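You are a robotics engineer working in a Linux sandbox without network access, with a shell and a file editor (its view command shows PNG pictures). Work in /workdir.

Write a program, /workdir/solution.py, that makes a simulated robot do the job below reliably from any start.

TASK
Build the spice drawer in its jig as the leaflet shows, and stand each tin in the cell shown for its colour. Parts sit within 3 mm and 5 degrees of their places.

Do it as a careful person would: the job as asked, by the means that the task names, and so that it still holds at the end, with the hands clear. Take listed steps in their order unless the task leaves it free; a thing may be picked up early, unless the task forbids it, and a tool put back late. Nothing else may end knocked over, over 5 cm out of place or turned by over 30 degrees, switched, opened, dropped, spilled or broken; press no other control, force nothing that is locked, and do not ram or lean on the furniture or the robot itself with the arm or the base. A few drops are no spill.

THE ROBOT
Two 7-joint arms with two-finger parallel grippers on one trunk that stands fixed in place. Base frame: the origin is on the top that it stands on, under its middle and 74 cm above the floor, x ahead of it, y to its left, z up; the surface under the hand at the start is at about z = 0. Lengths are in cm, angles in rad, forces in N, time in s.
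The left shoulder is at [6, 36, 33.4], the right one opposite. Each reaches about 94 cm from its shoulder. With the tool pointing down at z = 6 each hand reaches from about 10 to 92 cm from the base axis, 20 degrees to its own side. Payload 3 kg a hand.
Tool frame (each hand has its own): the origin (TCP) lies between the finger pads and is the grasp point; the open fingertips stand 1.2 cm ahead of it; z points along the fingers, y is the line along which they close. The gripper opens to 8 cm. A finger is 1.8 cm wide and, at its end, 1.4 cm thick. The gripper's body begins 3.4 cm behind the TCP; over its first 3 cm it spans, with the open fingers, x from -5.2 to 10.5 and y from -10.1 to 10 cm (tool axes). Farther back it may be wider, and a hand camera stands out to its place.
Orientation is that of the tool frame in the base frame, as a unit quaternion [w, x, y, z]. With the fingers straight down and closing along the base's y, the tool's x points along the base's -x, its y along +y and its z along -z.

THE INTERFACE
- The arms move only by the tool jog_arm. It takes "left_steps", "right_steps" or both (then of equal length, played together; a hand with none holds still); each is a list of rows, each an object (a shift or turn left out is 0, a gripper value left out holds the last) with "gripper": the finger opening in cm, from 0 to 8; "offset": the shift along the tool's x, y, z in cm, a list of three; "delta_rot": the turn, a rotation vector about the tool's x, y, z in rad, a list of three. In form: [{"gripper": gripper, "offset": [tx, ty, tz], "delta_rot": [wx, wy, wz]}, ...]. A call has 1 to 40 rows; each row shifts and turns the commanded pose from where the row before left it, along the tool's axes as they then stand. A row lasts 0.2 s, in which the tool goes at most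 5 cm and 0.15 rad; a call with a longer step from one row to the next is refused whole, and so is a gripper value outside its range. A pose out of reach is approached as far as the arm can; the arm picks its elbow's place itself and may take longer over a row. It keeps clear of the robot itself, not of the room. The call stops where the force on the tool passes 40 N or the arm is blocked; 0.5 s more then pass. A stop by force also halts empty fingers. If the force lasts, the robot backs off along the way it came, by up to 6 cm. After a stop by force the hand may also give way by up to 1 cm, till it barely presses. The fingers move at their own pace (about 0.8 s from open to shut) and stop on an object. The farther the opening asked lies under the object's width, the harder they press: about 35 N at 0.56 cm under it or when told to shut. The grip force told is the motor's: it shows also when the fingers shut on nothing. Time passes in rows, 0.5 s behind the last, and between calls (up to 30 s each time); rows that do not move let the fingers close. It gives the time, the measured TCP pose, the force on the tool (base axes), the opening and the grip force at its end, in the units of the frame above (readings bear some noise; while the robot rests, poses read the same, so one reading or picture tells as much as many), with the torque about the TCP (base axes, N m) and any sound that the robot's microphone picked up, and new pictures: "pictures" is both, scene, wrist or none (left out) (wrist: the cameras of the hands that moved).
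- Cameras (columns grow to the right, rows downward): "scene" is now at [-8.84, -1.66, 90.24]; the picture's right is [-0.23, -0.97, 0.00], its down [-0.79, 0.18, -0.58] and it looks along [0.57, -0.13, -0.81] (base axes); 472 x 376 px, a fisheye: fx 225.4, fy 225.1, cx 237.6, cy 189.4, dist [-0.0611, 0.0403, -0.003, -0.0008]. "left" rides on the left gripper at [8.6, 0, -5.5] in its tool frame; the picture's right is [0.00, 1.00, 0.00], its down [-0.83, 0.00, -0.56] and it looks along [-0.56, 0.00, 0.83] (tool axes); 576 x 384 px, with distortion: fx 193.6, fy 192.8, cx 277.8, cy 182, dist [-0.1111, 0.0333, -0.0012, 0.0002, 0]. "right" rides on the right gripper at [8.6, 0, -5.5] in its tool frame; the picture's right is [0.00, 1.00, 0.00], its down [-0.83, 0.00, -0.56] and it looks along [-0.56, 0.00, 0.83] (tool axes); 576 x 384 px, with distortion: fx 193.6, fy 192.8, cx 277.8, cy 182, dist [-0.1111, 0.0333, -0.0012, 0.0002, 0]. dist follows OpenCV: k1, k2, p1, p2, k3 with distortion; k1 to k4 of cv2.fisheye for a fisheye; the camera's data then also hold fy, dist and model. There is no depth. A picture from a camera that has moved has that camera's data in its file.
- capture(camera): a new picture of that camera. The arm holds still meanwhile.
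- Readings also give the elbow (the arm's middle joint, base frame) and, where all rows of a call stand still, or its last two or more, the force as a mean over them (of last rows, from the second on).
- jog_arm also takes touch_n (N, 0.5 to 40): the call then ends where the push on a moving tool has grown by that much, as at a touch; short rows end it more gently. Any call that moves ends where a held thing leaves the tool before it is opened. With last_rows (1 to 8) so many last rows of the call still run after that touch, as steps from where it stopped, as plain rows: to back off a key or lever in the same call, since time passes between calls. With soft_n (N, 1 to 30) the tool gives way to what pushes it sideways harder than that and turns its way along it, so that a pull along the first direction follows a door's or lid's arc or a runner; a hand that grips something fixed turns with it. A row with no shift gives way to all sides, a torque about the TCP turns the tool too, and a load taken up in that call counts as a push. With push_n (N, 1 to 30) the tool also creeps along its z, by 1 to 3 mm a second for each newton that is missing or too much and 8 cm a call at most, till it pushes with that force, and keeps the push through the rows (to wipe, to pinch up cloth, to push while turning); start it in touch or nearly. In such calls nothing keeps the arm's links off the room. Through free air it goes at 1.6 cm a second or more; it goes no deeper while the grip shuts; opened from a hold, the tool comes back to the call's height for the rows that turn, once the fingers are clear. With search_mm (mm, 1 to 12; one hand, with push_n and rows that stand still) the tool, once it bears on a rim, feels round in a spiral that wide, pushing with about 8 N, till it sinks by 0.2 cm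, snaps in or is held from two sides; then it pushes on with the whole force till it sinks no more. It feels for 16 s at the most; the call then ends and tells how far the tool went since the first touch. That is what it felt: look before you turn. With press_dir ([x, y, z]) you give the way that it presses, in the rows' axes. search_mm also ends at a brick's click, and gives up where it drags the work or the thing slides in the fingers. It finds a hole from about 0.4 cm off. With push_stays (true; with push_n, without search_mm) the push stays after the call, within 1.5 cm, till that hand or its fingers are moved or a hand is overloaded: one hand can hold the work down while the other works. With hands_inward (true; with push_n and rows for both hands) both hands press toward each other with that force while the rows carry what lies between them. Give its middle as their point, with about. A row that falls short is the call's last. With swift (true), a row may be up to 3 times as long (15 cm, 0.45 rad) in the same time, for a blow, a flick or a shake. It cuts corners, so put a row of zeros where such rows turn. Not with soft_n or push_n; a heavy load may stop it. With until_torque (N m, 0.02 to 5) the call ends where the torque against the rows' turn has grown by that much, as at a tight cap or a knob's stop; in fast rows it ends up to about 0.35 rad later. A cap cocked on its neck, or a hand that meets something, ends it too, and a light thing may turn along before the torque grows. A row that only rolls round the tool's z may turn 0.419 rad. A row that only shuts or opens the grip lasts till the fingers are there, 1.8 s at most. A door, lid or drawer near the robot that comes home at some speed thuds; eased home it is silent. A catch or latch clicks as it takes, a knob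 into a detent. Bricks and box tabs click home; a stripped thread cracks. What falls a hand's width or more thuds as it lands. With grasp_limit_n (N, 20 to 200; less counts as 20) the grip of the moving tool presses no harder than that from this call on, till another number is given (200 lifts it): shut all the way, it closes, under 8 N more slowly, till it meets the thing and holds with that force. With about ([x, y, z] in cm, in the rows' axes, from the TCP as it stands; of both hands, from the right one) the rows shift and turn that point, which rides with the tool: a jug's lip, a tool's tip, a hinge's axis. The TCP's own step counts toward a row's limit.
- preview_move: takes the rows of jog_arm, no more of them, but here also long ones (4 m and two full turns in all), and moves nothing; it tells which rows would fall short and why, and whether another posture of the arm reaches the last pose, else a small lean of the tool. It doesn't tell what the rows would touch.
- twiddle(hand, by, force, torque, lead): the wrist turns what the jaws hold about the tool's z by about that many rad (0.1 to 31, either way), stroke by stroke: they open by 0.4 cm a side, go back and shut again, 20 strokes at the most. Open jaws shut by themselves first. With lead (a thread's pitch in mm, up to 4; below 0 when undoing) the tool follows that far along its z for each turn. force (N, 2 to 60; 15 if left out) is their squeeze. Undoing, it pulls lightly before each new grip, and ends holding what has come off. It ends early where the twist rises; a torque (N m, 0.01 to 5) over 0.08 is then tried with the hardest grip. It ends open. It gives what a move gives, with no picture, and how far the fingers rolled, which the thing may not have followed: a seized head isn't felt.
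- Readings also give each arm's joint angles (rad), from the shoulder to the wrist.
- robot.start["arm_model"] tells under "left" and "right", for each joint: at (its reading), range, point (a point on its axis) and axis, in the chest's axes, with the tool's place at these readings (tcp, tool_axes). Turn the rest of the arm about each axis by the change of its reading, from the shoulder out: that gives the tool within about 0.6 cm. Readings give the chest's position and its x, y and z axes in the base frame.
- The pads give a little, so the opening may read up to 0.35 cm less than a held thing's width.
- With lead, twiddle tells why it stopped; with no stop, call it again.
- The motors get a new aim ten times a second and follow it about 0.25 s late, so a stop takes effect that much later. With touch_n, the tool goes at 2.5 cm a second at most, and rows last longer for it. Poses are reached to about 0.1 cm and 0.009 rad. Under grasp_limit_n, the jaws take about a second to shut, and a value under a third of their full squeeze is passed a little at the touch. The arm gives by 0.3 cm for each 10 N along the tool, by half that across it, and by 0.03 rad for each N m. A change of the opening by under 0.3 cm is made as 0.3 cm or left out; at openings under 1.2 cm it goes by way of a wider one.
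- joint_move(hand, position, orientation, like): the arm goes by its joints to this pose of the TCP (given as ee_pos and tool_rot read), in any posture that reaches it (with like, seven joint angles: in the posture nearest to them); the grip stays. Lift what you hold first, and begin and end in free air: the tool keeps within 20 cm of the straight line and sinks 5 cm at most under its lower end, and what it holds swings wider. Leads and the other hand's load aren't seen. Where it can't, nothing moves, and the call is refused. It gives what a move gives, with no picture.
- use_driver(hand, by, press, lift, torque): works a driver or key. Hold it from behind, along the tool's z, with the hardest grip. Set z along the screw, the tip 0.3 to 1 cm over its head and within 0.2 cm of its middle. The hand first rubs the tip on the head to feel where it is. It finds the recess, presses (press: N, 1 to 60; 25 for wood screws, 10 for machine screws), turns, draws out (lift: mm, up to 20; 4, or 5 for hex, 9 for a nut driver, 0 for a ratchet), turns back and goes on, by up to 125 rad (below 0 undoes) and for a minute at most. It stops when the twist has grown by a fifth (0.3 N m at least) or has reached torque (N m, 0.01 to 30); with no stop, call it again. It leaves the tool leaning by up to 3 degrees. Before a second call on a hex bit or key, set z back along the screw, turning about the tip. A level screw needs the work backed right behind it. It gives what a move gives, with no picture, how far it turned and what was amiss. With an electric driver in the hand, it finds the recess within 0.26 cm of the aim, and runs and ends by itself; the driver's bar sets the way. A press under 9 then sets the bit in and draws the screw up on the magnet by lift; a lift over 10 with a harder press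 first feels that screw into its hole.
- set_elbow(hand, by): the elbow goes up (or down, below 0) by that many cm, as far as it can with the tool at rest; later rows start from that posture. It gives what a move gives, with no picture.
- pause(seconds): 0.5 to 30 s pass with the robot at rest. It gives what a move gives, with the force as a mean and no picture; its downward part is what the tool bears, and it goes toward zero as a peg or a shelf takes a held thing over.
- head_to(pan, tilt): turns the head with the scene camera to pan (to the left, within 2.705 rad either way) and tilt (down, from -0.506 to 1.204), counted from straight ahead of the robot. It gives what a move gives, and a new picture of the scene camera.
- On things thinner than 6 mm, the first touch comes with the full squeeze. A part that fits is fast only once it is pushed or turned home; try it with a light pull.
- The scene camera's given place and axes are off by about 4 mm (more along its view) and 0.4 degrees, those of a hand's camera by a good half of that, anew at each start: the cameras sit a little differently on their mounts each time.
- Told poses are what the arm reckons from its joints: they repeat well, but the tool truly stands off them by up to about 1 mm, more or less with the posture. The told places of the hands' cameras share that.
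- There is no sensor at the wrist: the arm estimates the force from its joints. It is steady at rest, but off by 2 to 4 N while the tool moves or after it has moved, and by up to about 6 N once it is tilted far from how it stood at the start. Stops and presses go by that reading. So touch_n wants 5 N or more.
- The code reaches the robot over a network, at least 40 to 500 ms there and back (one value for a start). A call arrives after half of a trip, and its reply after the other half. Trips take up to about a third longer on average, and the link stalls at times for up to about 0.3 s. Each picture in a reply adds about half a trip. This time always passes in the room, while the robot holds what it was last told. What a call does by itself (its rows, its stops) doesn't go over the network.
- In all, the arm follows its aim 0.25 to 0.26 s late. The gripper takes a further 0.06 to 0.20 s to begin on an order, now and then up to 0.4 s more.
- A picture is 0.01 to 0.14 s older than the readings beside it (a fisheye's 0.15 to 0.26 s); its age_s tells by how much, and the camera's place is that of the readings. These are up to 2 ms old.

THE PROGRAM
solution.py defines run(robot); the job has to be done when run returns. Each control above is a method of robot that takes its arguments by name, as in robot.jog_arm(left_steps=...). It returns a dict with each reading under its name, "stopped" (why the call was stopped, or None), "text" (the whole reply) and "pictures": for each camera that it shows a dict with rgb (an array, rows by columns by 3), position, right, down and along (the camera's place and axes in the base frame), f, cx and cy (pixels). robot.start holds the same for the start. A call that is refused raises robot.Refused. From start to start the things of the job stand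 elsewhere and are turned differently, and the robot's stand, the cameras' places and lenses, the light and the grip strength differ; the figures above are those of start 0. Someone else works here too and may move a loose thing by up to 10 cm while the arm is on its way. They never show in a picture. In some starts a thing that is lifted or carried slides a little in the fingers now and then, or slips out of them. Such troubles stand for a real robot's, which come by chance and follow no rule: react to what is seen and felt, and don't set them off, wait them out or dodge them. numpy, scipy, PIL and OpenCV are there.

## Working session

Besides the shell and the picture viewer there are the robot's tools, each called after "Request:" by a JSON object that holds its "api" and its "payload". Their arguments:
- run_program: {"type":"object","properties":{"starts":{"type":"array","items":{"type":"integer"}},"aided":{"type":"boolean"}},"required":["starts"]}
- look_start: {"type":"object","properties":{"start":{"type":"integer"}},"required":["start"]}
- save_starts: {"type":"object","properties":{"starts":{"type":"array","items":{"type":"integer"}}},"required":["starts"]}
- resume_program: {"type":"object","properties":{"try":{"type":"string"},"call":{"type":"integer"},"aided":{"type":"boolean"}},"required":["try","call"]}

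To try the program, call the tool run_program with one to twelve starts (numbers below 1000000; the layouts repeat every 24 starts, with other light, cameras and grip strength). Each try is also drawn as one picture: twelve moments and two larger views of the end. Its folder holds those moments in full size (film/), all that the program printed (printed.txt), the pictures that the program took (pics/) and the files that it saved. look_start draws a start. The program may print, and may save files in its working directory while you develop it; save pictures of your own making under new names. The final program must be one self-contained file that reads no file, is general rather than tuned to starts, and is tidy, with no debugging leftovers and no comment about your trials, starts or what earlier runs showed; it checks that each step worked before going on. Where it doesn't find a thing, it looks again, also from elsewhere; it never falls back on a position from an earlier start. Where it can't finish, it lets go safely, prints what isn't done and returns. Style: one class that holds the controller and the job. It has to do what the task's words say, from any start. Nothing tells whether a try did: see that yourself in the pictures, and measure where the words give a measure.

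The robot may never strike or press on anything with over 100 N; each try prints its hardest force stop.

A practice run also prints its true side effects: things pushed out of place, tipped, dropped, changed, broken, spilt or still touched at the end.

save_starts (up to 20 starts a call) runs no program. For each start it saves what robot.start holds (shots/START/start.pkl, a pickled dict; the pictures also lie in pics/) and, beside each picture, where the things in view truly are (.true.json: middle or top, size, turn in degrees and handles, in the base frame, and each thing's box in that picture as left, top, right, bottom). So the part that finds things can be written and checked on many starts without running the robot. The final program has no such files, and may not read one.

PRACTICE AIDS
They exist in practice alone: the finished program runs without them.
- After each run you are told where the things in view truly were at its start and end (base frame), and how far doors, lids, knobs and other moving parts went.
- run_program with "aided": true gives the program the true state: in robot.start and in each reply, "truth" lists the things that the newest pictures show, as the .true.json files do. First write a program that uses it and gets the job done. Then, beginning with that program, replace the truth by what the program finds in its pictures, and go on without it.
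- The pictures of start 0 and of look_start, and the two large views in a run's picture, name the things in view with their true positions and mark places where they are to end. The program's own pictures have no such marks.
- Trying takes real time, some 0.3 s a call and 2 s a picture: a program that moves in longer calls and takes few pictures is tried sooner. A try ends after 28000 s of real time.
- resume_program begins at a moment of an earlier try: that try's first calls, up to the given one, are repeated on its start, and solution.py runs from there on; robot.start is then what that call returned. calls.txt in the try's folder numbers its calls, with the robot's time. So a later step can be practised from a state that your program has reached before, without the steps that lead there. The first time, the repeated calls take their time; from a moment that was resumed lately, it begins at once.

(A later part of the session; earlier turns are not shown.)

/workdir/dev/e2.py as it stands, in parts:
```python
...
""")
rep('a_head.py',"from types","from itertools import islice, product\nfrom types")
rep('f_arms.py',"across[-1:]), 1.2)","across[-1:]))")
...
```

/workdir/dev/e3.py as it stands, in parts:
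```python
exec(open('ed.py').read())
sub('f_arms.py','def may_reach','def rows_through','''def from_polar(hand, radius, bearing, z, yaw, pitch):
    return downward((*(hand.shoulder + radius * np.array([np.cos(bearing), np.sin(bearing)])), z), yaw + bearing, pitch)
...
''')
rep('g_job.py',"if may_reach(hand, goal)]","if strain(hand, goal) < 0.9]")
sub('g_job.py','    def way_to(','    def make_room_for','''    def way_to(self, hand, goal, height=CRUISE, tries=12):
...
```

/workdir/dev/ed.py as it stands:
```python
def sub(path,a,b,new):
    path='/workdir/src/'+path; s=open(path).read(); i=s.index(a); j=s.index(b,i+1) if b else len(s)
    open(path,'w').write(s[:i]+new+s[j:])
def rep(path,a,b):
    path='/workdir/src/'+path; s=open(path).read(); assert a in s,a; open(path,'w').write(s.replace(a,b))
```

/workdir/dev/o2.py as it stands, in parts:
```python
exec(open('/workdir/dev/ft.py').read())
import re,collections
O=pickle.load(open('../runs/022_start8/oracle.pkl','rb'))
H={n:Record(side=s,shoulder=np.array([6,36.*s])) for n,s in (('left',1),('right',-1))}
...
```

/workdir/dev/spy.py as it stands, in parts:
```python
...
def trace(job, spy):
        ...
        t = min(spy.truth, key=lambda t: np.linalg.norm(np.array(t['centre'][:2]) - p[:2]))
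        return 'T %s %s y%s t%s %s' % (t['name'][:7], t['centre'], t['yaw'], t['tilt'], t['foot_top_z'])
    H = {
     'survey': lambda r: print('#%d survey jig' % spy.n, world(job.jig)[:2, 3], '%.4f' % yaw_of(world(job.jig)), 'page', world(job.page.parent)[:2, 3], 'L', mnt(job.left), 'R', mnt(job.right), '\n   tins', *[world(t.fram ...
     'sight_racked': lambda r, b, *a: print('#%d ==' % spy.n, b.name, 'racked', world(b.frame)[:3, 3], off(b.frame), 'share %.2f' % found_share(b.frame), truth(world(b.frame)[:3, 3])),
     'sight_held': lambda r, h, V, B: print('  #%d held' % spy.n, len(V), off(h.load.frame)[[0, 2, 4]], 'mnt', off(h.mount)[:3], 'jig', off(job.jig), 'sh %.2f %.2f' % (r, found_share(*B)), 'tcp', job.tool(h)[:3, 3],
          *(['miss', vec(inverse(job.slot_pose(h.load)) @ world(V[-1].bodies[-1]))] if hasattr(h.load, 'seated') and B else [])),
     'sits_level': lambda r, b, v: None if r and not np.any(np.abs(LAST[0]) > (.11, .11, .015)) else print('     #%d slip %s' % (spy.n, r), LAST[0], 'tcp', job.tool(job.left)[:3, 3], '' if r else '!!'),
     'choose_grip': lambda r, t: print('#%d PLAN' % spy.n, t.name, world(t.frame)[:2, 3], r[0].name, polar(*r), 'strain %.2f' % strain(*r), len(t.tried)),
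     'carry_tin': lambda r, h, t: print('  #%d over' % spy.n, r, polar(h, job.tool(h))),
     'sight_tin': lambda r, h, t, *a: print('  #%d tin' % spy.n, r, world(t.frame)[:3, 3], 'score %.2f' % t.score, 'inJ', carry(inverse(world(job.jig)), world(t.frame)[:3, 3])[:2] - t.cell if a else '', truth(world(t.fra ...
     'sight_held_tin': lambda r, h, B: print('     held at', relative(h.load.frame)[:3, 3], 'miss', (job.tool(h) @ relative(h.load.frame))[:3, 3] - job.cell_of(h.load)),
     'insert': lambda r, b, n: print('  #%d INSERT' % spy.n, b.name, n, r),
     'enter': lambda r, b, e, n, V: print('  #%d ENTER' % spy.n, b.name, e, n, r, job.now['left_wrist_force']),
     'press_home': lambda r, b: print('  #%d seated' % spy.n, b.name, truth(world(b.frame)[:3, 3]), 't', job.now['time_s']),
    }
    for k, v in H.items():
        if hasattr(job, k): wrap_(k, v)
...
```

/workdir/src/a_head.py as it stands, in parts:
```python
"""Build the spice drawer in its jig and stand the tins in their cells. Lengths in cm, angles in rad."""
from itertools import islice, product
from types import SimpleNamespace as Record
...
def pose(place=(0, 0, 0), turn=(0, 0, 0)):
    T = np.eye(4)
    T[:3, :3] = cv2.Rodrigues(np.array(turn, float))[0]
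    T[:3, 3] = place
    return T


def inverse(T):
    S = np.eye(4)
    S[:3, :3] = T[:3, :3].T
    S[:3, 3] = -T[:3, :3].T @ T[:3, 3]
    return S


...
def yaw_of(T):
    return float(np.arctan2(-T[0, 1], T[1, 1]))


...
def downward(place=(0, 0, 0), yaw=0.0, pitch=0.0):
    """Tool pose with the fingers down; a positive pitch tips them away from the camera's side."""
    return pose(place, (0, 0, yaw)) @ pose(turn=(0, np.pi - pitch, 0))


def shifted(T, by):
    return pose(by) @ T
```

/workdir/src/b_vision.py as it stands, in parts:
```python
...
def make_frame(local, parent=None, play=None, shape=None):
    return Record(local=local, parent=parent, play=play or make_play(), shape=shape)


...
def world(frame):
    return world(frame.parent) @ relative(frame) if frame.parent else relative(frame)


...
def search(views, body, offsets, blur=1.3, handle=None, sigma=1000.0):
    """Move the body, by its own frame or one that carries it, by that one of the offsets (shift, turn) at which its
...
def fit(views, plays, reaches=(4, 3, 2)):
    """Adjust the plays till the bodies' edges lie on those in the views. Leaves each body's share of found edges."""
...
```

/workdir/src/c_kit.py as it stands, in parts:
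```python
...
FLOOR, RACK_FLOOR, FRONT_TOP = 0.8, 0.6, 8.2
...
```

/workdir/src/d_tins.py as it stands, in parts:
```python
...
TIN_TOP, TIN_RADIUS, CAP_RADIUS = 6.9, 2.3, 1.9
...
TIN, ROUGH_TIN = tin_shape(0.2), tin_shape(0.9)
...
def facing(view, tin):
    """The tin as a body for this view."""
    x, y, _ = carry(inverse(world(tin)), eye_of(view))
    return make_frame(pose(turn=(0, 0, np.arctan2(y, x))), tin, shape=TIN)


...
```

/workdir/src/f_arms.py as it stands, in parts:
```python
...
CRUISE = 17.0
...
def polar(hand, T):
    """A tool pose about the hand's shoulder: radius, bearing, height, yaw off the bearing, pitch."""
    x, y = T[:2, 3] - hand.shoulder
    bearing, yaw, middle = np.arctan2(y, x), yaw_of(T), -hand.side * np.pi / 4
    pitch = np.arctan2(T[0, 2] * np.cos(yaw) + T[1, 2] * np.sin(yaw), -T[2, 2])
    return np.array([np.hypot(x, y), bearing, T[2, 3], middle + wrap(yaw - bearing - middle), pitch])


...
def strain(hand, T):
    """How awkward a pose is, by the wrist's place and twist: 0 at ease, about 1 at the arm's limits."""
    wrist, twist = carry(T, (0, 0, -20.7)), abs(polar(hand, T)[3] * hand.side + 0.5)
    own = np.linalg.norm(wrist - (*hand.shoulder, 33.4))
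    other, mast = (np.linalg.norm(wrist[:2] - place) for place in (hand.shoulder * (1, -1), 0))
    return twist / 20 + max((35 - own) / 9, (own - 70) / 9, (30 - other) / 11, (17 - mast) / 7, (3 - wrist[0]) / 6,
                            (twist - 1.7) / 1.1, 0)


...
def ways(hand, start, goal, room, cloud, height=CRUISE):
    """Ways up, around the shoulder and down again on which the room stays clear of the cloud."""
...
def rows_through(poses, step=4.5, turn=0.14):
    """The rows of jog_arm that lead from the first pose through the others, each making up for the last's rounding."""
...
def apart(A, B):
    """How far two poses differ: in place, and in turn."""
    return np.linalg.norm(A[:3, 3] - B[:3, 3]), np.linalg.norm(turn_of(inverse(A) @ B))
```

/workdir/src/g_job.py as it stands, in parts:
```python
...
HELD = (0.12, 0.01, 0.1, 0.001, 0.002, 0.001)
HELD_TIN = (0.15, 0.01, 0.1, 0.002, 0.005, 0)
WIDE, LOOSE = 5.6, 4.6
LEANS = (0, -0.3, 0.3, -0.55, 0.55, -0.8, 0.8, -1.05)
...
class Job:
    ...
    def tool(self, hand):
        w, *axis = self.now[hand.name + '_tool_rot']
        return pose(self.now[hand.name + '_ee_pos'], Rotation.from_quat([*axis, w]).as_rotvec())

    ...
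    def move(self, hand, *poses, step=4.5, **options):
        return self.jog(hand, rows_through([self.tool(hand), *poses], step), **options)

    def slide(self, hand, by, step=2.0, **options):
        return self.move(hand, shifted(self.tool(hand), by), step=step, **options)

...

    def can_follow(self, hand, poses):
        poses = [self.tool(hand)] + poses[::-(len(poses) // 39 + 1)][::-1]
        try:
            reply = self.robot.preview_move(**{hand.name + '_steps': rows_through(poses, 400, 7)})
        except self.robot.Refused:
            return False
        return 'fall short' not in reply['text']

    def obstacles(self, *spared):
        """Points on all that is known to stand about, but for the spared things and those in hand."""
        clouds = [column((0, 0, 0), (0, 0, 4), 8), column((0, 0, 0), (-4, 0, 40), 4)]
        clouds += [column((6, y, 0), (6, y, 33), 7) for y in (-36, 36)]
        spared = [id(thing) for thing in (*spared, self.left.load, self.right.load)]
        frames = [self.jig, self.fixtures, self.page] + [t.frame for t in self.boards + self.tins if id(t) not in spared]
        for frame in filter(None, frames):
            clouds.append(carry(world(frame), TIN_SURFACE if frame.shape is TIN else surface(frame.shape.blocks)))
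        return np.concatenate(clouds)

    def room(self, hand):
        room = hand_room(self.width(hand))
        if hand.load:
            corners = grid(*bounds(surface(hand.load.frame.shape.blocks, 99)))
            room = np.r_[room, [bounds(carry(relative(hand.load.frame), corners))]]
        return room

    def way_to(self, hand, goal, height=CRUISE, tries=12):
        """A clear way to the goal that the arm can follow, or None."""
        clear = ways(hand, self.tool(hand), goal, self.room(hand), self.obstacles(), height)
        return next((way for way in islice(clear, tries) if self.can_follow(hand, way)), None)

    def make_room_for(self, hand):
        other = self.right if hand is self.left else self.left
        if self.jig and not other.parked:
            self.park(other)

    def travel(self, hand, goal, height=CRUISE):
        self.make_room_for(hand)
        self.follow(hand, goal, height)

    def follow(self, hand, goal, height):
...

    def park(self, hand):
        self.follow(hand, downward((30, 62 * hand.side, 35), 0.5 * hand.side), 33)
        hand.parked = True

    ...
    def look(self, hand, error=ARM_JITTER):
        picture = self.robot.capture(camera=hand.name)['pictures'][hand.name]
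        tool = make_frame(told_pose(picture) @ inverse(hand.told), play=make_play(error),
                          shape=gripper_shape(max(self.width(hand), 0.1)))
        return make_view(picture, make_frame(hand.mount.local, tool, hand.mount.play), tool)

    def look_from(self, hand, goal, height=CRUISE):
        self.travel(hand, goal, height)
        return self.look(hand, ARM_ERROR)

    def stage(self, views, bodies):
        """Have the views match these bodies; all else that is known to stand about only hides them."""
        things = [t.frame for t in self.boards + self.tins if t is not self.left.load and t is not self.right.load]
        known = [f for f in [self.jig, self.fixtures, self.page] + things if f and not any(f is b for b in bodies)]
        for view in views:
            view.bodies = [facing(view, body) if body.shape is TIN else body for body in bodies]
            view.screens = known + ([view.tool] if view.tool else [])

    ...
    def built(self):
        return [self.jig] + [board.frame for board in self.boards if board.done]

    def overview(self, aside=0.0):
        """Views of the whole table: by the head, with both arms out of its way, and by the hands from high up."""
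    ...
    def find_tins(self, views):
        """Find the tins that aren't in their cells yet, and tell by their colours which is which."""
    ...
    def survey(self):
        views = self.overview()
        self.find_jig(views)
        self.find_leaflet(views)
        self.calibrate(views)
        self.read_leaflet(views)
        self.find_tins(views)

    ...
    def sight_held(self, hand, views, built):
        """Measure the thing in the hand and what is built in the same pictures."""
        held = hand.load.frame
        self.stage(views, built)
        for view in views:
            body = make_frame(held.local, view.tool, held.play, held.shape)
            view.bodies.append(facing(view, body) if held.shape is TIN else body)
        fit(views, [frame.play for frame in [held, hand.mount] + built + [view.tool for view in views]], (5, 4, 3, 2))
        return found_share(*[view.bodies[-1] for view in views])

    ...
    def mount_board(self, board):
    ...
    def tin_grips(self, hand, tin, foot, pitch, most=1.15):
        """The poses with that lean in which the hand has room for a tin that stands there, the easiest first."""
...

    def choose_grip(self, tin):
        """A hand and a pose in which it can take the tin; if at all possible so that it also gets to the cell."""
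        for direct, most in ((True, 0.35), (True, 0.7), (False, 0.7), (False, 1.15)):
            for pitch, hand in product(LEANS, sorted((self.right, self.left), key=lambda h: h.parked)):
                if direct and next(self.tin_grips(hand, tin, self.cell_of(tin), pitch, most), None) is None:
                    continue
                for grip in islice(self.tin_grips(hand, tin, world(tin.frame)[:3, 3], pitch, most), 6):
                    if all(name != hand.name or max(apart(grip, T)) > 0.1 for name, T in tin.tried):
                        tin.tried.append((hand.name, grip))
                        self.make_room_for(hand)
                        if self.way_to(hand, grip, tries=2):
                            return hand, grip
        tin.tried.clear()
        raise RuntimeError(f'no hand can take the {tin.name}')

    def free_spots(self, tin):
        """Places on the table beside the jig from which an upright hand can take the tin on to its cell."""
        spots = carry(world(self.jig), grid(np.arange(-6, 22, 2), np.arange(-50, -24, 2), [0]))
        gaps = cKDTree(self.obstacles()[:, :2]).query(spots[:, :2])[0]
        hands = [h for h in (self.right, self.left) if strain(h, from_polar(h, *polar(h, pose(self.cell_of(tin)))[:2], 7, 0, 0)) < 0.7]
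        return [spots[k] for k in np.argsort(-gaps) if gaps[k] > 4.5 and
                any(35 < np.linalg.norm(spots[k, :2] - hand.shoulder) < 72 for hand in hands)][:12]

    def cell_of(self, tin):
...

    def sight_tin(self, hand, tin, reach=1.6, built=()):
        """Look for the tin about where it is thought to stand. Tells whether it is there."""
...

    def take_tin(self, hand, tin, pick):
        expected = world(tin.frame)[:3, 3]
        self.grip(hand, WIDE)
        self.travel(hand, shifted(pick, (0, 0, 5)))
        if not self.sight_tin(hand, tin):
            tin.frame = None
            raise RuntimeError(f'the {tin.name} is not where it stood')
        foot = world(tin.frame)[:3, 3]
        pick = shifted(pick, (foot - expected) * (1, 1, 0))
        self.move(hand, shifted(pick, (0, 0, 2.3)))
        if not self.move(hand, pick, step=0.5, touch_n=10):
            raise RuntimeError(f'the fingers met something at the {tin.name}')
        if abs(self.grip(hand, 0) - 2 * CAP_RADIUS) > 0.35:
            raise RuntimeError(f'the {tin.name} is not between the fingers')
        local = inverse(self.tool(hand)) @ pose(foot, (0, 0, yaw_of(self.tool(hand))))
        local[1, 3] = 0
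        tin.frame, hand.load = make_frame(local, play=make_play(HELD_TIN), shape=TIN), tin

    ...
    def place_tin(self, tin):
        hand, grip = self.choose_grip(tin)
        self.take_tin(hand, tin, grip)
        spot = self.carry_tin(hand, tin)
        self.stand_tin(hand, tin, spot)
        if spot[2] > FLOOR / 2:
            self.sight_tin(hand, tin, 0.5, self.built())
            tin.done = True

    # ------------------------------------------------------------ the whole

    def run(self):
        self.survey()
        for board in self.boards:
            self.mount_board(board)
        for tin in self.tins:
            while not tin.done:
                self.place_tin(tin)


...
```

```bash
cd /workdir; for s in 8 7 17 5 9; do echo == $s; grep -v "^  File\|^    [a-z~^ ]\|Traceback\| held \|   tins" runs/023_start$s/trace.txt | sed 's/the force on the tool changed.*now l*i*/touch/' | cut -c1-150 | tail -9; done
```

```text
== 8
  #119 tin True [39.3   6.8   0.78] score 0.63 inJ [ 0.02 -0.13] T turmeri [39.3, 6.9, 4.3] y170.0 t0 [0.8, 7.7]
#122 PLAN tin for cell 4 [ 42.78 -41.67] right [37.22 -0.15  6.6   0.5   0.  ] strain 0.00 1
  #126 tin True [ 42.86 -41.56  -0.02] score 0.57 inJ  T pepper  [43.1, -41.6, 3.5] y-125.0 t0 [0.0, 6.9]
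  #132 over [39.26  0.93  0.76] [49.68  0.84 14.72  0.56 -0.  ]
  #138 STOP stopped in row 8 (right hand): touch [39.32, 0.79, 7.33] [0.3, 0.5, 0.0]
  #141 tin True [39.23  0.75  0.78] score 0.68 inJ [-0.09 -0.14] T pepper  [39.3, 0.9, 4.3] y-65.0 t0 [0.8, 7.7]
#144 PLAN tin for cell 5 [  4.6  -22.86] left [58.88 -1.59  6.89 -0.15  0.55] strain 0.58 1
  #148 tin False [  4.78 -22.63   0.03] score 0.11 inJ  T mace ti [5.9, -16.3, 3.5] y24.0 t1 [0.0, 7.0]
RuntimeError: the tin for cell 5 is not where it stood
== 7
#56 survey jig [29.97 26.9 ] -0.0025 page [53.97 24.48] L [ 0.06  0.07 -0.35  0.23  0.16  0.3 ] R [ 0.2   0.03  0.18 -0.07  0.14  0.18] 
#57 PLAN tin for cell 1 [ 5.27 13.22] left [22.78 -1.6   6.88  1.25 -0.8 ] strain 0.30 1
  #61 tin True [ 5.14 13.09  0.02] score 0.67 inJ  T paprika [5.3, 13.3, 3.5] y154.0 t0 [0.0, 6.9]
  #67 over [44.3  38.86  0.8 ] [38.38  0.08 15.05 -0.6  -0.8 ]
  #73 STOP stopped in row 6 (left hand): touch [44.41, 38.85, 7.67] [-0.3, 1.8, 2.6]
RuntimeError: the tin for cell 1 does not come down on its place
== 17
  #113 preview row 5: the arm would meet the other arm; short by 0.8 cm and 0.0 rad; 
  #114 preview row 5: the arm would meet the other arm; short by 0.8 cm and 0.0 rad; 
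  #115 preview row 5: the arm would meet the other arm; short by 0.8 cm and 0.0 rad; 
  #116 preview row 5: the arm would meet the other arm; short by 0.8 cm and 0.0 rad; 
  #117 preview row 5: the arm would meet the other arm; short by 0.8 cm and 0.0 rad; 
  #118 preview row 5: the arm would meet the other arm; short by 0.8 cm and 0.0 rad; 
  #119 preview row 5: the arm would meet the other arm; short by 0.8 cm and 0.0 rad; 
  #120 preview row 5: the arm would meet the other arm; short by 0.8 cm and 0.0 rad; 
RuntimeError: the tin for cell 3 cannot be carried anywhere
== 5
  #103 preview row 23: the arm would meet the other arm; short by 4.5 cm and 0.07 rad
  #104 preview row 23: the arm would meet the other arm; short by 0.9 cm and 0.017 ra
  #105 preview row 23: the arm would meet the other arm; short by 5.4 cm and 0.07 rad
  #106 preview row 23: the arm would meet the other arm; short by 2.7 cm and 0.035 ra
  #107 preview row 22: the arm would meet the other arm; short by 0.9 cm and 0.017 ra
  #108 preview row 23: the arm would meet the other arm; short by 0.4 cm and 0.0 rad;
  #109 preview row 24: the arm would meet the other arm; short by 3.5 cm and 0.0 rad;
  #110 preview row 24: the arm would meet the other arm; short by 1.8 cm and 0.0 rad;
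RuntimeError: no hand can take the tin for cell 3
== 9
  #188 preview row 18: the arm would meet the other arm; short by 4.9 cm and 0.0 rad;
  #189 preview row 21: the arm would meet the other arm; short by 4.9 cm and 0.0 rad;
  #190 preview row 18: the arm would meet the other arm; short by 4.9 cm and 0.0 rad;
  #191 preview row 25: the arm would meet the other arm; short by 4.9 cm and 0.0 rad;
  #192 preview row 20: the arm would meet the other arm; short by 5.3 cm and 0.0 rad;
  #193 preview row 23: the arm would meet the other arm; short by 5.4 cm and 0.0 rad;
  #194 preview row 20: the arm would meet the other arm; short by 5.3 cm and 0.0 rad;
  #195 preview row 27: the arm would meet the other arm; short by 5.3 cm and 0.0 rad;
RuntimeError: the left hand finds no way to [ 16. -25.  12.]
```

```bash
cd /workdir && grep -v "^  File\|Traceback\|   tins" runs/023_start18/trace.txt | sed 's/the force on the tool changed.*now l*i*/touch/' | cut -c1-170 | sed -n '1,10p;26,44p;62,80p'; grep "held\|over" runs/023_start7/trace.txt | cut -c1-170
```

```text
#55 survey jig [30.1  7.1] -0.0005 page [55.07  7.14] L [-0.1  -0.07 -0.    0.18  0.25 -0.04] R [ 0.18  0.05 -0.31  0.09 -0.   -0.11] 
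#58 PLAN tin for cell 1 [ 49.08 -28.03] right [43.82  0.18  6.6   0.51  0.  ] strain 0.00 1
  #62 tin True [ 49.09 -28.08  -0.03] score 0.67 inJ  T paprika [49.1, -28.1, 3.5] y-127.0 t0 [0.0, 6.9]
  #68 over [44.41 19.1   0.8 ] [67.14  0.96 14.98  0.43 -0.  ]
  #69 held 1 [-0.06  0.05  0.34] mnt [-0.05  0.01  0.  ] jig [ 0.01 -0.08 -0.03 -0.05  0.01  0.05] sh 0.84 0.98 tcp [44.41 19.06 14.98]
     held at [-0.2   0.    6.79] miss [0.05 0.21 7.43]
  #71 held 1 [-0.06  0.04  0.38] mnt [-0.04  0.01 -0.  ] jig [-0.01 -0.08 -0.04 -0.06 -0.01  0.01] sh 0.78 0.99 tcp [44.4  18.87 13.58]
     held at [-0.24  0.    6.85] miss [0.06 0.06 5.97]
  #74 STOP stopped in row 9 (right hand): touch [44.35, 18.82, 7.41] [-0.3, 0.7, -0.4]
  #77 tin True [44.33 18.6   0.76] score 0.63 inJ [-0.06 -0.43] T paprika [44.4, 18.6, 4.3] y-87.0 t0 [0.8, 7.7]
     held at [-2.21 -0.    6.82] miss [-0.05  0.04  5.95]
  #114 STOP stopped in row 8 (right hand): touch [44.31, 7.12, 7.65] [-0.5, 0.3, 1.2]
  #117 tin True [44.36  6.93  0.75] score 0.59 inJ [ 0.01 -0.24] T turmeri [44.4, 6.9, 4.3] y-175.0 t0 [0.8, 7.7]
#120 PLAN tin for cell 4 [ 26.39 -15.57] left [55.44 -1.19  6.6  -0.55  0.  ] strain 0.11 1
  #124 tin True [ 26.37 -15.33   0.01] score 0.42 inJ  T pepper  [26.3, -15.6, 3.5] y-135.0 t0 [0.0, 6.9]
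  #130 over [44.35  1.17  0.73] [51.87 -0.74 14.76 -0.49 -0.01]
  #131 held 1 [ 0.24 -0.15  0.29] mnt [-0.09  0.   -0.02] jig [-0.05  0.13  0.03  0.09 -0.04 -0.23] sh 0.90 0.95 tcp [44.43  1.16 14.76]
     held at [-0.7   0.    6.61] miss [ 0.34 -0.66  7.32]
  #133 held 1 [ 0.02 -0.04  0.12] mnt [-0.09  0.    0.01] jig [-0.01  0.11  0.03  0.11 -0.06 -0.16] sh 0.95 0.98 tcp [44.02  1.79 13.41]
     held at [-0.73  0.    6.65] miss [-0.12 -0.05  5.92]
  #136 STOP stopped in row 8 (left hand): touch [44.11, 1.73, 7.37] [-0.8, 1.9, 1.2]
  #139 tin True [44.2   1.5   0.72] score 0.50 inJ [-0.17  0.34] T pepper  [44.2, 1.4, 4.3] y-105.0 t0 [0.8, 7.7]
#140 PLAN tin for cell 5 [14.36 -0.94] left [37.86 -1.35  6.81  0.13 -0.3 ] strain 0.03 1
  #144 tin True [14.17 -0.9   0.01] score 0.69 inJ  T mace ti [14.2, -1.1, 3.5] y166.0 t0 [0.0, 6.9]
  #150 over [44.36 -4.84  0.8 ] [55.95 -0.81 15.06 -0.58 -0.3 ]
  #151 held 1 [ 0.03  0.05 -0.42] mnt [-0.09  0.    0.02] jig [-0.02  0.13  0.03  0.1   0.01  0.01] sh 0.76 0.98 tcp [44.42 -4.68 15.06]
     held at [-2.37  0.    6.61] miss [ 0.11 -0.24  7.23]
  #153 held 1 [ 0.02  0.09 -0.37] mnt [-0.06  0.    0.03] jig [ 0.04  0.14  0.03  0.12 -0.01 -0.02] sh 0.79 0.98 tcp [44.35 -4.5  13.79]
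     held at [-2.39  0.    6.61] miss [-0.03 -0.09  5.95]
     held at [-0.21  0.    6.7 ] miss [-0.03 -0.19  5.91]
  #198 STOP stopped in row 8 (right hand): touch [38.39, 12.75, 7.35] [-1.1, -0.5, 0.0]
  #201 tin True [38.47 12.64  0.79] score 0.67 inJ [ 0.05 -0.32] T salt ti [38.4, 12.7, 4.3] y82.0 t0 [0.8, 7.7]
#202 PLAN tin for cell 8 [ 64.78 -28.78] right [59.22  0.12  6.6   0.58  0.  ] strain 0.00 1
  #206 tin True [ 64.83 -29.07  -0.03] score 0.47 inJ  T mace ti [44.3, -4.6, 4.3] y157.0 t0 [0.8, 7.7]
  #212 STOP stopped in row 4 (right hand): the held thing left the tool; the commanded pose is now the measured one [61.49, -29.37, 16.98] [0.1, -0.3, -2.0]
    try: globals().get('script', Job.run)(job)
         ~~~~~~~~~~~~~~~~~~~~~~~~~~~~~~~~^^^^^
    if not tin.done: job.place_tin(tin)
                     ~~~~~~~~~~~~~^^^^^
    spot = self.carry_tin(hand, tin)
    r = f(*a, **k)
    self.travel(hand, shifted(grip, (0, 0, 7.5)))
    ~~~~~~~~~~~^^^^^^^^^^^^^^^^^^^^^^^^^^^^^^^^^^
    self.follow(hand, goal, height)
    ~~~~~~~~~~~^^^^^^^^^^^^^^^^^^^^
    if way and not self.move(hand, *way):
                   ~~~~~~~~~^^^^^^^^^^^^
    return self.jog(hand, rows_through([self.tool(hand), *poses], step), **options)
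  #67 over [44.3  38.86  0.8 ] [38.38  0.08 15.05 -0.6  -0.8 ]
  #68 held 1 [ 0.06  0.09 -0.24] mnt [ 0.07  0.   -0.  ] jig [-0.09  0.07 -0.04  0.04  0.04 -0.09] sh 0.66 0.98 tcp [44.28 38.92 15.05]
     held at [-4.58 -0.    4.69] miss [-0.07  0.1   7.74]
  #70 held 1 [-0.02  0.07 -0.23] mnt [ 0.09  0.01 -0.01] jig [-0.07  0.09 -0.04  0.02  0.07 -0.07] sh 0.64 0.99 tcp [44.35 38.84 13.28]
     held at [-4.52 -0.    4.66] miss [-0.06 -0.01  6.04]
```

```bash
cd /workdir && ls runs/023_start18/film runs/018_start5/film | head -40; python - <<'E'
import cv2,glob,numpy as np
ims=[]
for r in ('023_start18','018_start5'):
    im=cv2.imread(f'runs/{r}/film.png'); print(im.shape); ims.append(im)
h=ims[0].shape[0]
cv2.imwrite('tmp/m.png',np.vstack([cv2.resize(i[int(h*.56):],None,fx=.85,fy=.85) for i in ims]))
E
```

```text
runs/018_start5/film:
00_0s.png
01_9s.png
02_21s.png
03_37s.png
04_54s.png
05_70s.png
06_110s.png
07_126s.png
08_145s.png
09_161s.png
10_181s.png
11_199s.png

runs/023_start18/film:
00_0s.png
01_13s.png
02_38s.png
03_53s.png
04_76s.png
05_120s.png
06_142s.png
07_170s.png
08_205s.png
09_229s.png
10_278s.png
11_321s.png
(1000, 1280, 3)
(1000, 1280, 3)
```

View /workdir/tmp/m.png

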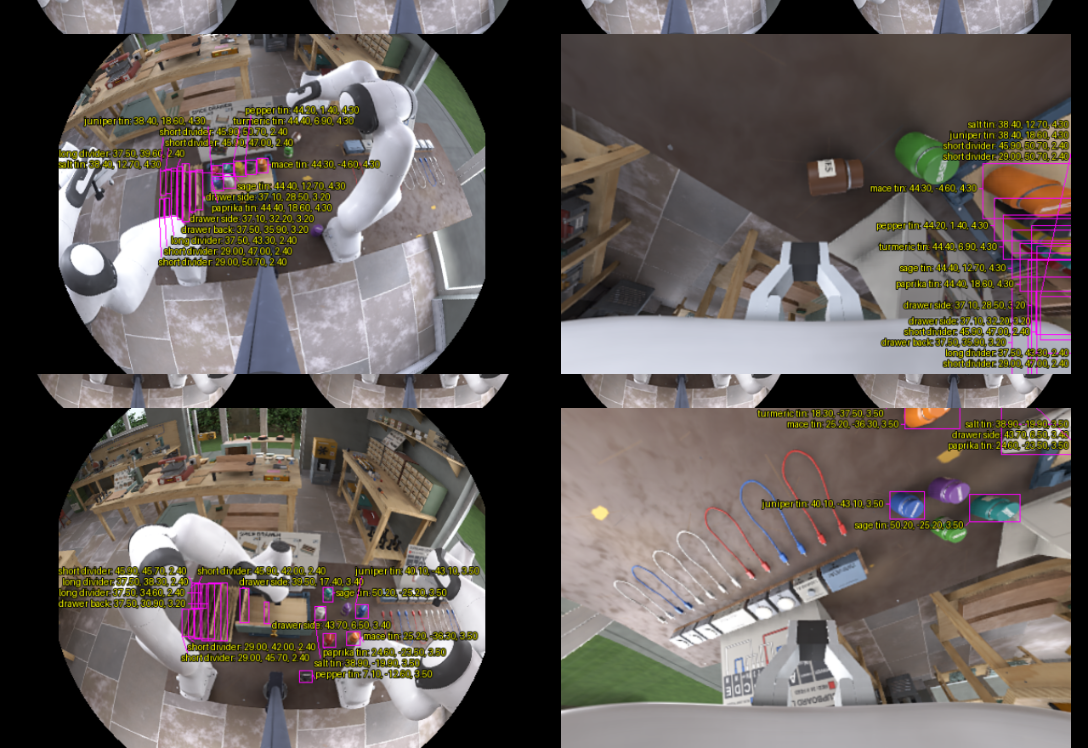

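```bash
cd /workdir/dev && cat > e4.py <<'E'
exec(open('ed.py').read())
rep('f_arms.py',"(30 - other) / 11","(33 - other) / 13")
sub('g_job.py','    def can_follow(','    def obstacles','''    def can_follow(self, hand, poses):
        """Whether the arm reaches the last of these poses and misses those on the way by a trifle at most."""
        poses = [self.tool(hand)] + poses[::-(len(poses) // 41 + 1)][::-1]
        try:
            text = self.robot.preview_move(**{hand.name + '_steps': rows_through(poses, 400, 7)})['text']
        except self.robot.Refused:
            return False
        miss = re.search(r'fall short: row ([\\d, ]+).*?short by ([\\d.]+) cm', text)
        if miss and float(miss[2]) < 1.2:
            rows = [int(row) for row in miss[1].split(',')]
            return len(rows) < 3 and all(poses[row][2, 3] > 13 for row in rows) and rows[-1] < len(poses) - 2
        return 'fall short' not in text

''')
sub('g_job.py','    def way_to(','    def make_room_for','''    def way_to(self, hand, goal, height=CRUISE, tries=12, then=()):
        """A clear way to the goal that the arm can follow, and from which it can go on to more poses. Or None."""
        clear = ways(hand, self.tool(hand), goal, self.room(hand), self.obstacles(), height)
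        return next((way for way in islice(clear, tries) if self.can_follow(hand, [*way, *then])), None)

''')
sub('g_job.py','    def travel(','    def park(','''    def follow(self, hand, way):
        if not way:
            raise RuntimeError(f'the {hand.name} hand finds no way')
        if not self.move(hand, *way):
            raise RuntimeError(f'the {hand.name} arm was stopped on its way')
        if np.any(np.greater(apart(self.tool(hand), way[-1]), (0.3, 0.02))):
            self.move(hand, way[-1])
        if np.any(np.greater(apart(self.tool(hand), way[-1]), (0.5, 0.04))):
            raise RuntimeError(f'the {hand.name} hand does not get to its goal')

    def travel(self, hand, goal, height=CRUISE):
        self.make_room_for(hand)
        self.follow(hand, self.way_to(hand, goal, height))

''')
rep('g_job.py',"self.follow(hand, downward((30, 62 * hand.side, 35), 0.5 * hand.side), 33)","self.follow(hand, self.way_to(hand, downward((30, 62 * hand.side, 35), 0.5 * hand.side), 33))")
rep('a_head.py',"from itertools","import re\nfrom itertools")
sub('g_job.py','    def choose_grip(','    def free_spots','''    def go_to_tin(self, tin):
        """Bring a hand over the tin, if possible so that the same grip will do in the cell. Gives hand and grip."""
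        for direct, most in ((True, 0.35), (True, 0.6), (False, 0.6), (False, 1.15)):
            for pitch, hand in product(LEANS, sorted((self.right, self.left), key=lambda h: h.parked)):
                if direct and next(self.tin_grips(hand, tin, self.cell_of(tin), pitch, most), None) is None:
                    continue
                for grip in islice(self.tin_grips(hand, tin, world(tin.frame)[:3, 3], pitch, most), 6):
                    if all(name != hand.name or max(apart(grip, T)) > 0.1 for name, T in tin.tried):
                        tin.tried.append((hand.name, grip))
                        self.make_room_for(hand)
                        way = self.way_to(hand, shifted(grip, (0, 0, 5)), tries=2, then=[grip])
                        if way:
                            self.grip(hand, WIDE)
                            self.follow(hand, way)
                            return hand, grip
        tin.tried.clear()
        return None

''')
sub('g_job.py','    def take_tin(','    # ------------------------------------------------------------ the whole','''    def take_tin(self, hand, tin, grip):
        expected = world(tin.frame)
        if not self.sight_tin(hand, tin):
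            tin.frame, tin.lost = None, expected
            raise RuntimeError(f'the {tin.name} is not where it stood')
        foot = world(tin.frame)[:3, 3]
        grip = shifted(grip, (foot - expected[:3, 3]) * (1, 1, 0))
        self.move(hand, shifted(grip, (0, 0, 2.3)))
        if not self.move(hand, grip, step=0.5, touch_n=10):
            raise RuntimeError(f'the fingers met something at the {tin.name}')
        if abs(self.grip(hand, 0) - 2 * CAP_RADIUS) > 0.35:
            raise RuntimeError(f'the {tin.name} is not between the fingers')
        local = inverse(self.tool(hand)) @ pose(foot, (0, 0, yaw_of(self.tool(hand))))
        local[1, 3] = 0
        tin.frame, hand.load = make_frame(local, shape=TIN), tin

    def carry_tin(self, hand, tin, spots):
        """Carry the held tin over the first of these spots at which this grip will do. Gives that spot."""
        pitch = polar(hand, self.tool(hand))[4]
        for spot in spots:
            for grip in islice(self.tin_grips(hand, tin, spot, pitch, 0.9), 3):
                way = self.way_to(hand, shifted(grip, (0, 0, 6.5)), 16.5, 6, [grip])
                if way:
                    self.follow(hand, way)
                    return spot
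        raise RuntimeError(f'the {tin.name} cannot be carried anywhere')

    def stand_tin(self, hand, tin, spot):
        """Stand the held tin on the spot beneath it: its cell, or one on the table."""
        level = self.tool(hand)
        if spot[2] > FLOOR / 2:
            view = self.look(hand)
            self.stage([view], self.built())
            view.screens.append(make_frame(tin.frame.local, view.tool, shape=TIN))
            fit([view], [frame.play for frame in self.built()])
            spot = self.cell_of(tin)
        goal = shifted(level, spot - (level @ tin.frame.local)[:3, 3])
        self.move(hand, shifted(goal, (0, 0, 6)), step=0.25)
        if self.move(hand, shifted(goal, (0, 0, 1.2)), step=0.5, touch_n=10):
            self.move(hand, shifted(goal, (0, 0, -0.7)), step=0.2, touch_n=7)
        if self.tool(hand)[2, 3] > goal[2, 3] + 1.5:
            raise RuntimeError(f'the {tin.name} does not come down on its place')
        hand.load, tin.frame = None, make_frame(pose(spot), shape=TIN)
        tin.tried.clear()
        self.grip(hand, LOOSE)
        self.slide(hand, (0, 0, 5), 1.5)

    def centre_tin(self, hand, tin):
        """See that the tin under the hand stands in the middle of its cell, and shift it there if not."""
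        for _ in range(4):
            if not self.sight_tin(hand, tin, 0.5, self.built()):
                tin.frame, tin.lost = None, pose(self.cell_of(tin))
                raise RuntimeError(f'the {tin.name} does not stand in its cell')
            miss = (self.cell_of(tin) - world(tin.frame)[:3, 3]) * (1, 1, 0)
            if np.linalg.norm(miss) < 0.2:
                return
            over = shifted(self.tool(hand), (world(tin.frame)[:3, 3] - self.tool(hand)[:3, 3]) * (1, 1, 0))
            self.move(hand, shifted(over, (0, 0, -2.5)), shifted(over, (0, 0, -5)), step=0.7)
            self.grip(hand, 0)
            self.move(hand, *[shifted(self.tool(hand), miss * part + (0, 0, up)) for part, up in
                              ((0, 0.4), (1, 0.6), (1, 0))], step=0.2, touch_n=10)
            self.grip(hand, LOOSE)
            self.slide(hand, (0, 0, 5), 1.5)

    def move_tin(self, tin, aside=False):
        """Bring the tin one step on: into its cell or, if that can't be or isn't wanted yet, to a free spot."""
        found = self.go_to_tin(tin)
        if not found:
            others = [t for t in self.tins if t is not tin and t.frame and not t.done]
            near = min(others, key=lambda t: apart(world(t.frame), world(tin.frame))[0], default=None)
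            if aside or not near or apart(world(near.frame), world(tin.frame))[0] > 14:
                raise RuntimeError(f'no hand can take the {tin.name}')
            return self.move_tin(near, aside=True)
        hand, grip = found
        spots = [self.cell_of(tin)][aside:] + self.free_spots(tin)
        self.take_tin(hand, tin, grip)
        spot = self.carry_tin(hand, tin, spots)
        self.stand_tin(hand, tin, spot)
        if spot[2] > FLOOR / 2:
            self.centre_tin(hand, tin)
            tin.done = True

''')
rep('g_job.py',"self.place_tin(tin)","self.move_tin(tin)")
rep('g_job.py',"HELD_TIN = (0.15, 0.01, 0.1, 0.002, 0.005, 0)\n","")
rep('g_job.py',"""            body = make_frame(held.local, view.tool, held.play, held.shape)
            view.bodies.append(facing(view, body) if held.shape is TIN else body)
""","""            view.bodies.append(make_frame(held.local, view.tool, held.play, held.shape))
""")
s=open('spy.py').read()
s=s.replace("'choose_grip': lambda r, t: print(","'go_to_tin': lambda r, t: print('#%d NO GRIP' % spy.n, t.name) if not r else print(").replace("'carry_tin': lambda r, h, t:","'carry_tin': lambda r, h, t, S:")
s=s.replace("print('  #%d tin' % spy.n, r, world(t.frame)","print('  #%d tin' % spy.n, r, h.name, world(t.frame)")
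open('spy.py','w').write(s)
E
python e4.py; cat > gather.py <<'E'
def script(job):
    spy = job.robot; sites = []
    def site(thing):
        p = thing.lost[:3, 3]; V = []
        hand = job.left if p[1] > -8 else job.right
        for dx, dy, yaw in ((0, 0, 0), (0, -9, .7), (0, 9, -.7), (12, 0, 0)):
            try:
                b = np.arctan2(*(p[:2] - hand.shoulder)[::-1]); job.grip(hand, 0)
                V.append(job.look_from(hand, downward((p[0] + dx + 2, p[1] + dy, 24), b + yaw, -.25)))
            except RuntimeError as e: print('view', e)
        sites.append((thing.name, thing.lost, V, spy.truth, job.jig, job.page, [(t.name, t.frame, t.done) for t in job.boards + job.tins]))
        for v in V: v.bodies = v.screens = []; v.rgb = v.rgb.astype(np.uint8)
        pickle.dump(sites, open('sites.pkl', 'wb'))
    job.survey()
    for board in job.boards if not globals().get('TINS_ONLY') else []:
        try: job.mount_board(board)
        except RuntimeError as e:
            print('#%d TROUBLE' % spy.n, e)
            if not board.frame: site(board)
            raise
    for tin in job.tins:
        for k in range(4):
            try:
                if not tin.done: job.move_tin(tin)
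            except RuntimeError as e:
                print('#%d TROUBLE' % spy.n, e)
                if job.left.load or job.right.load: raise
                for t in job.tins:
                    if not t.frame and not t.done:
                        site(t)
                        if 'stood' in str(e): job.find_tins(job.overview())
                        else: t.done = True; t.frame = None
E
cd ..; ./mk.sh dev/spy.py dev/gather.py
```

```text
(no output)
```

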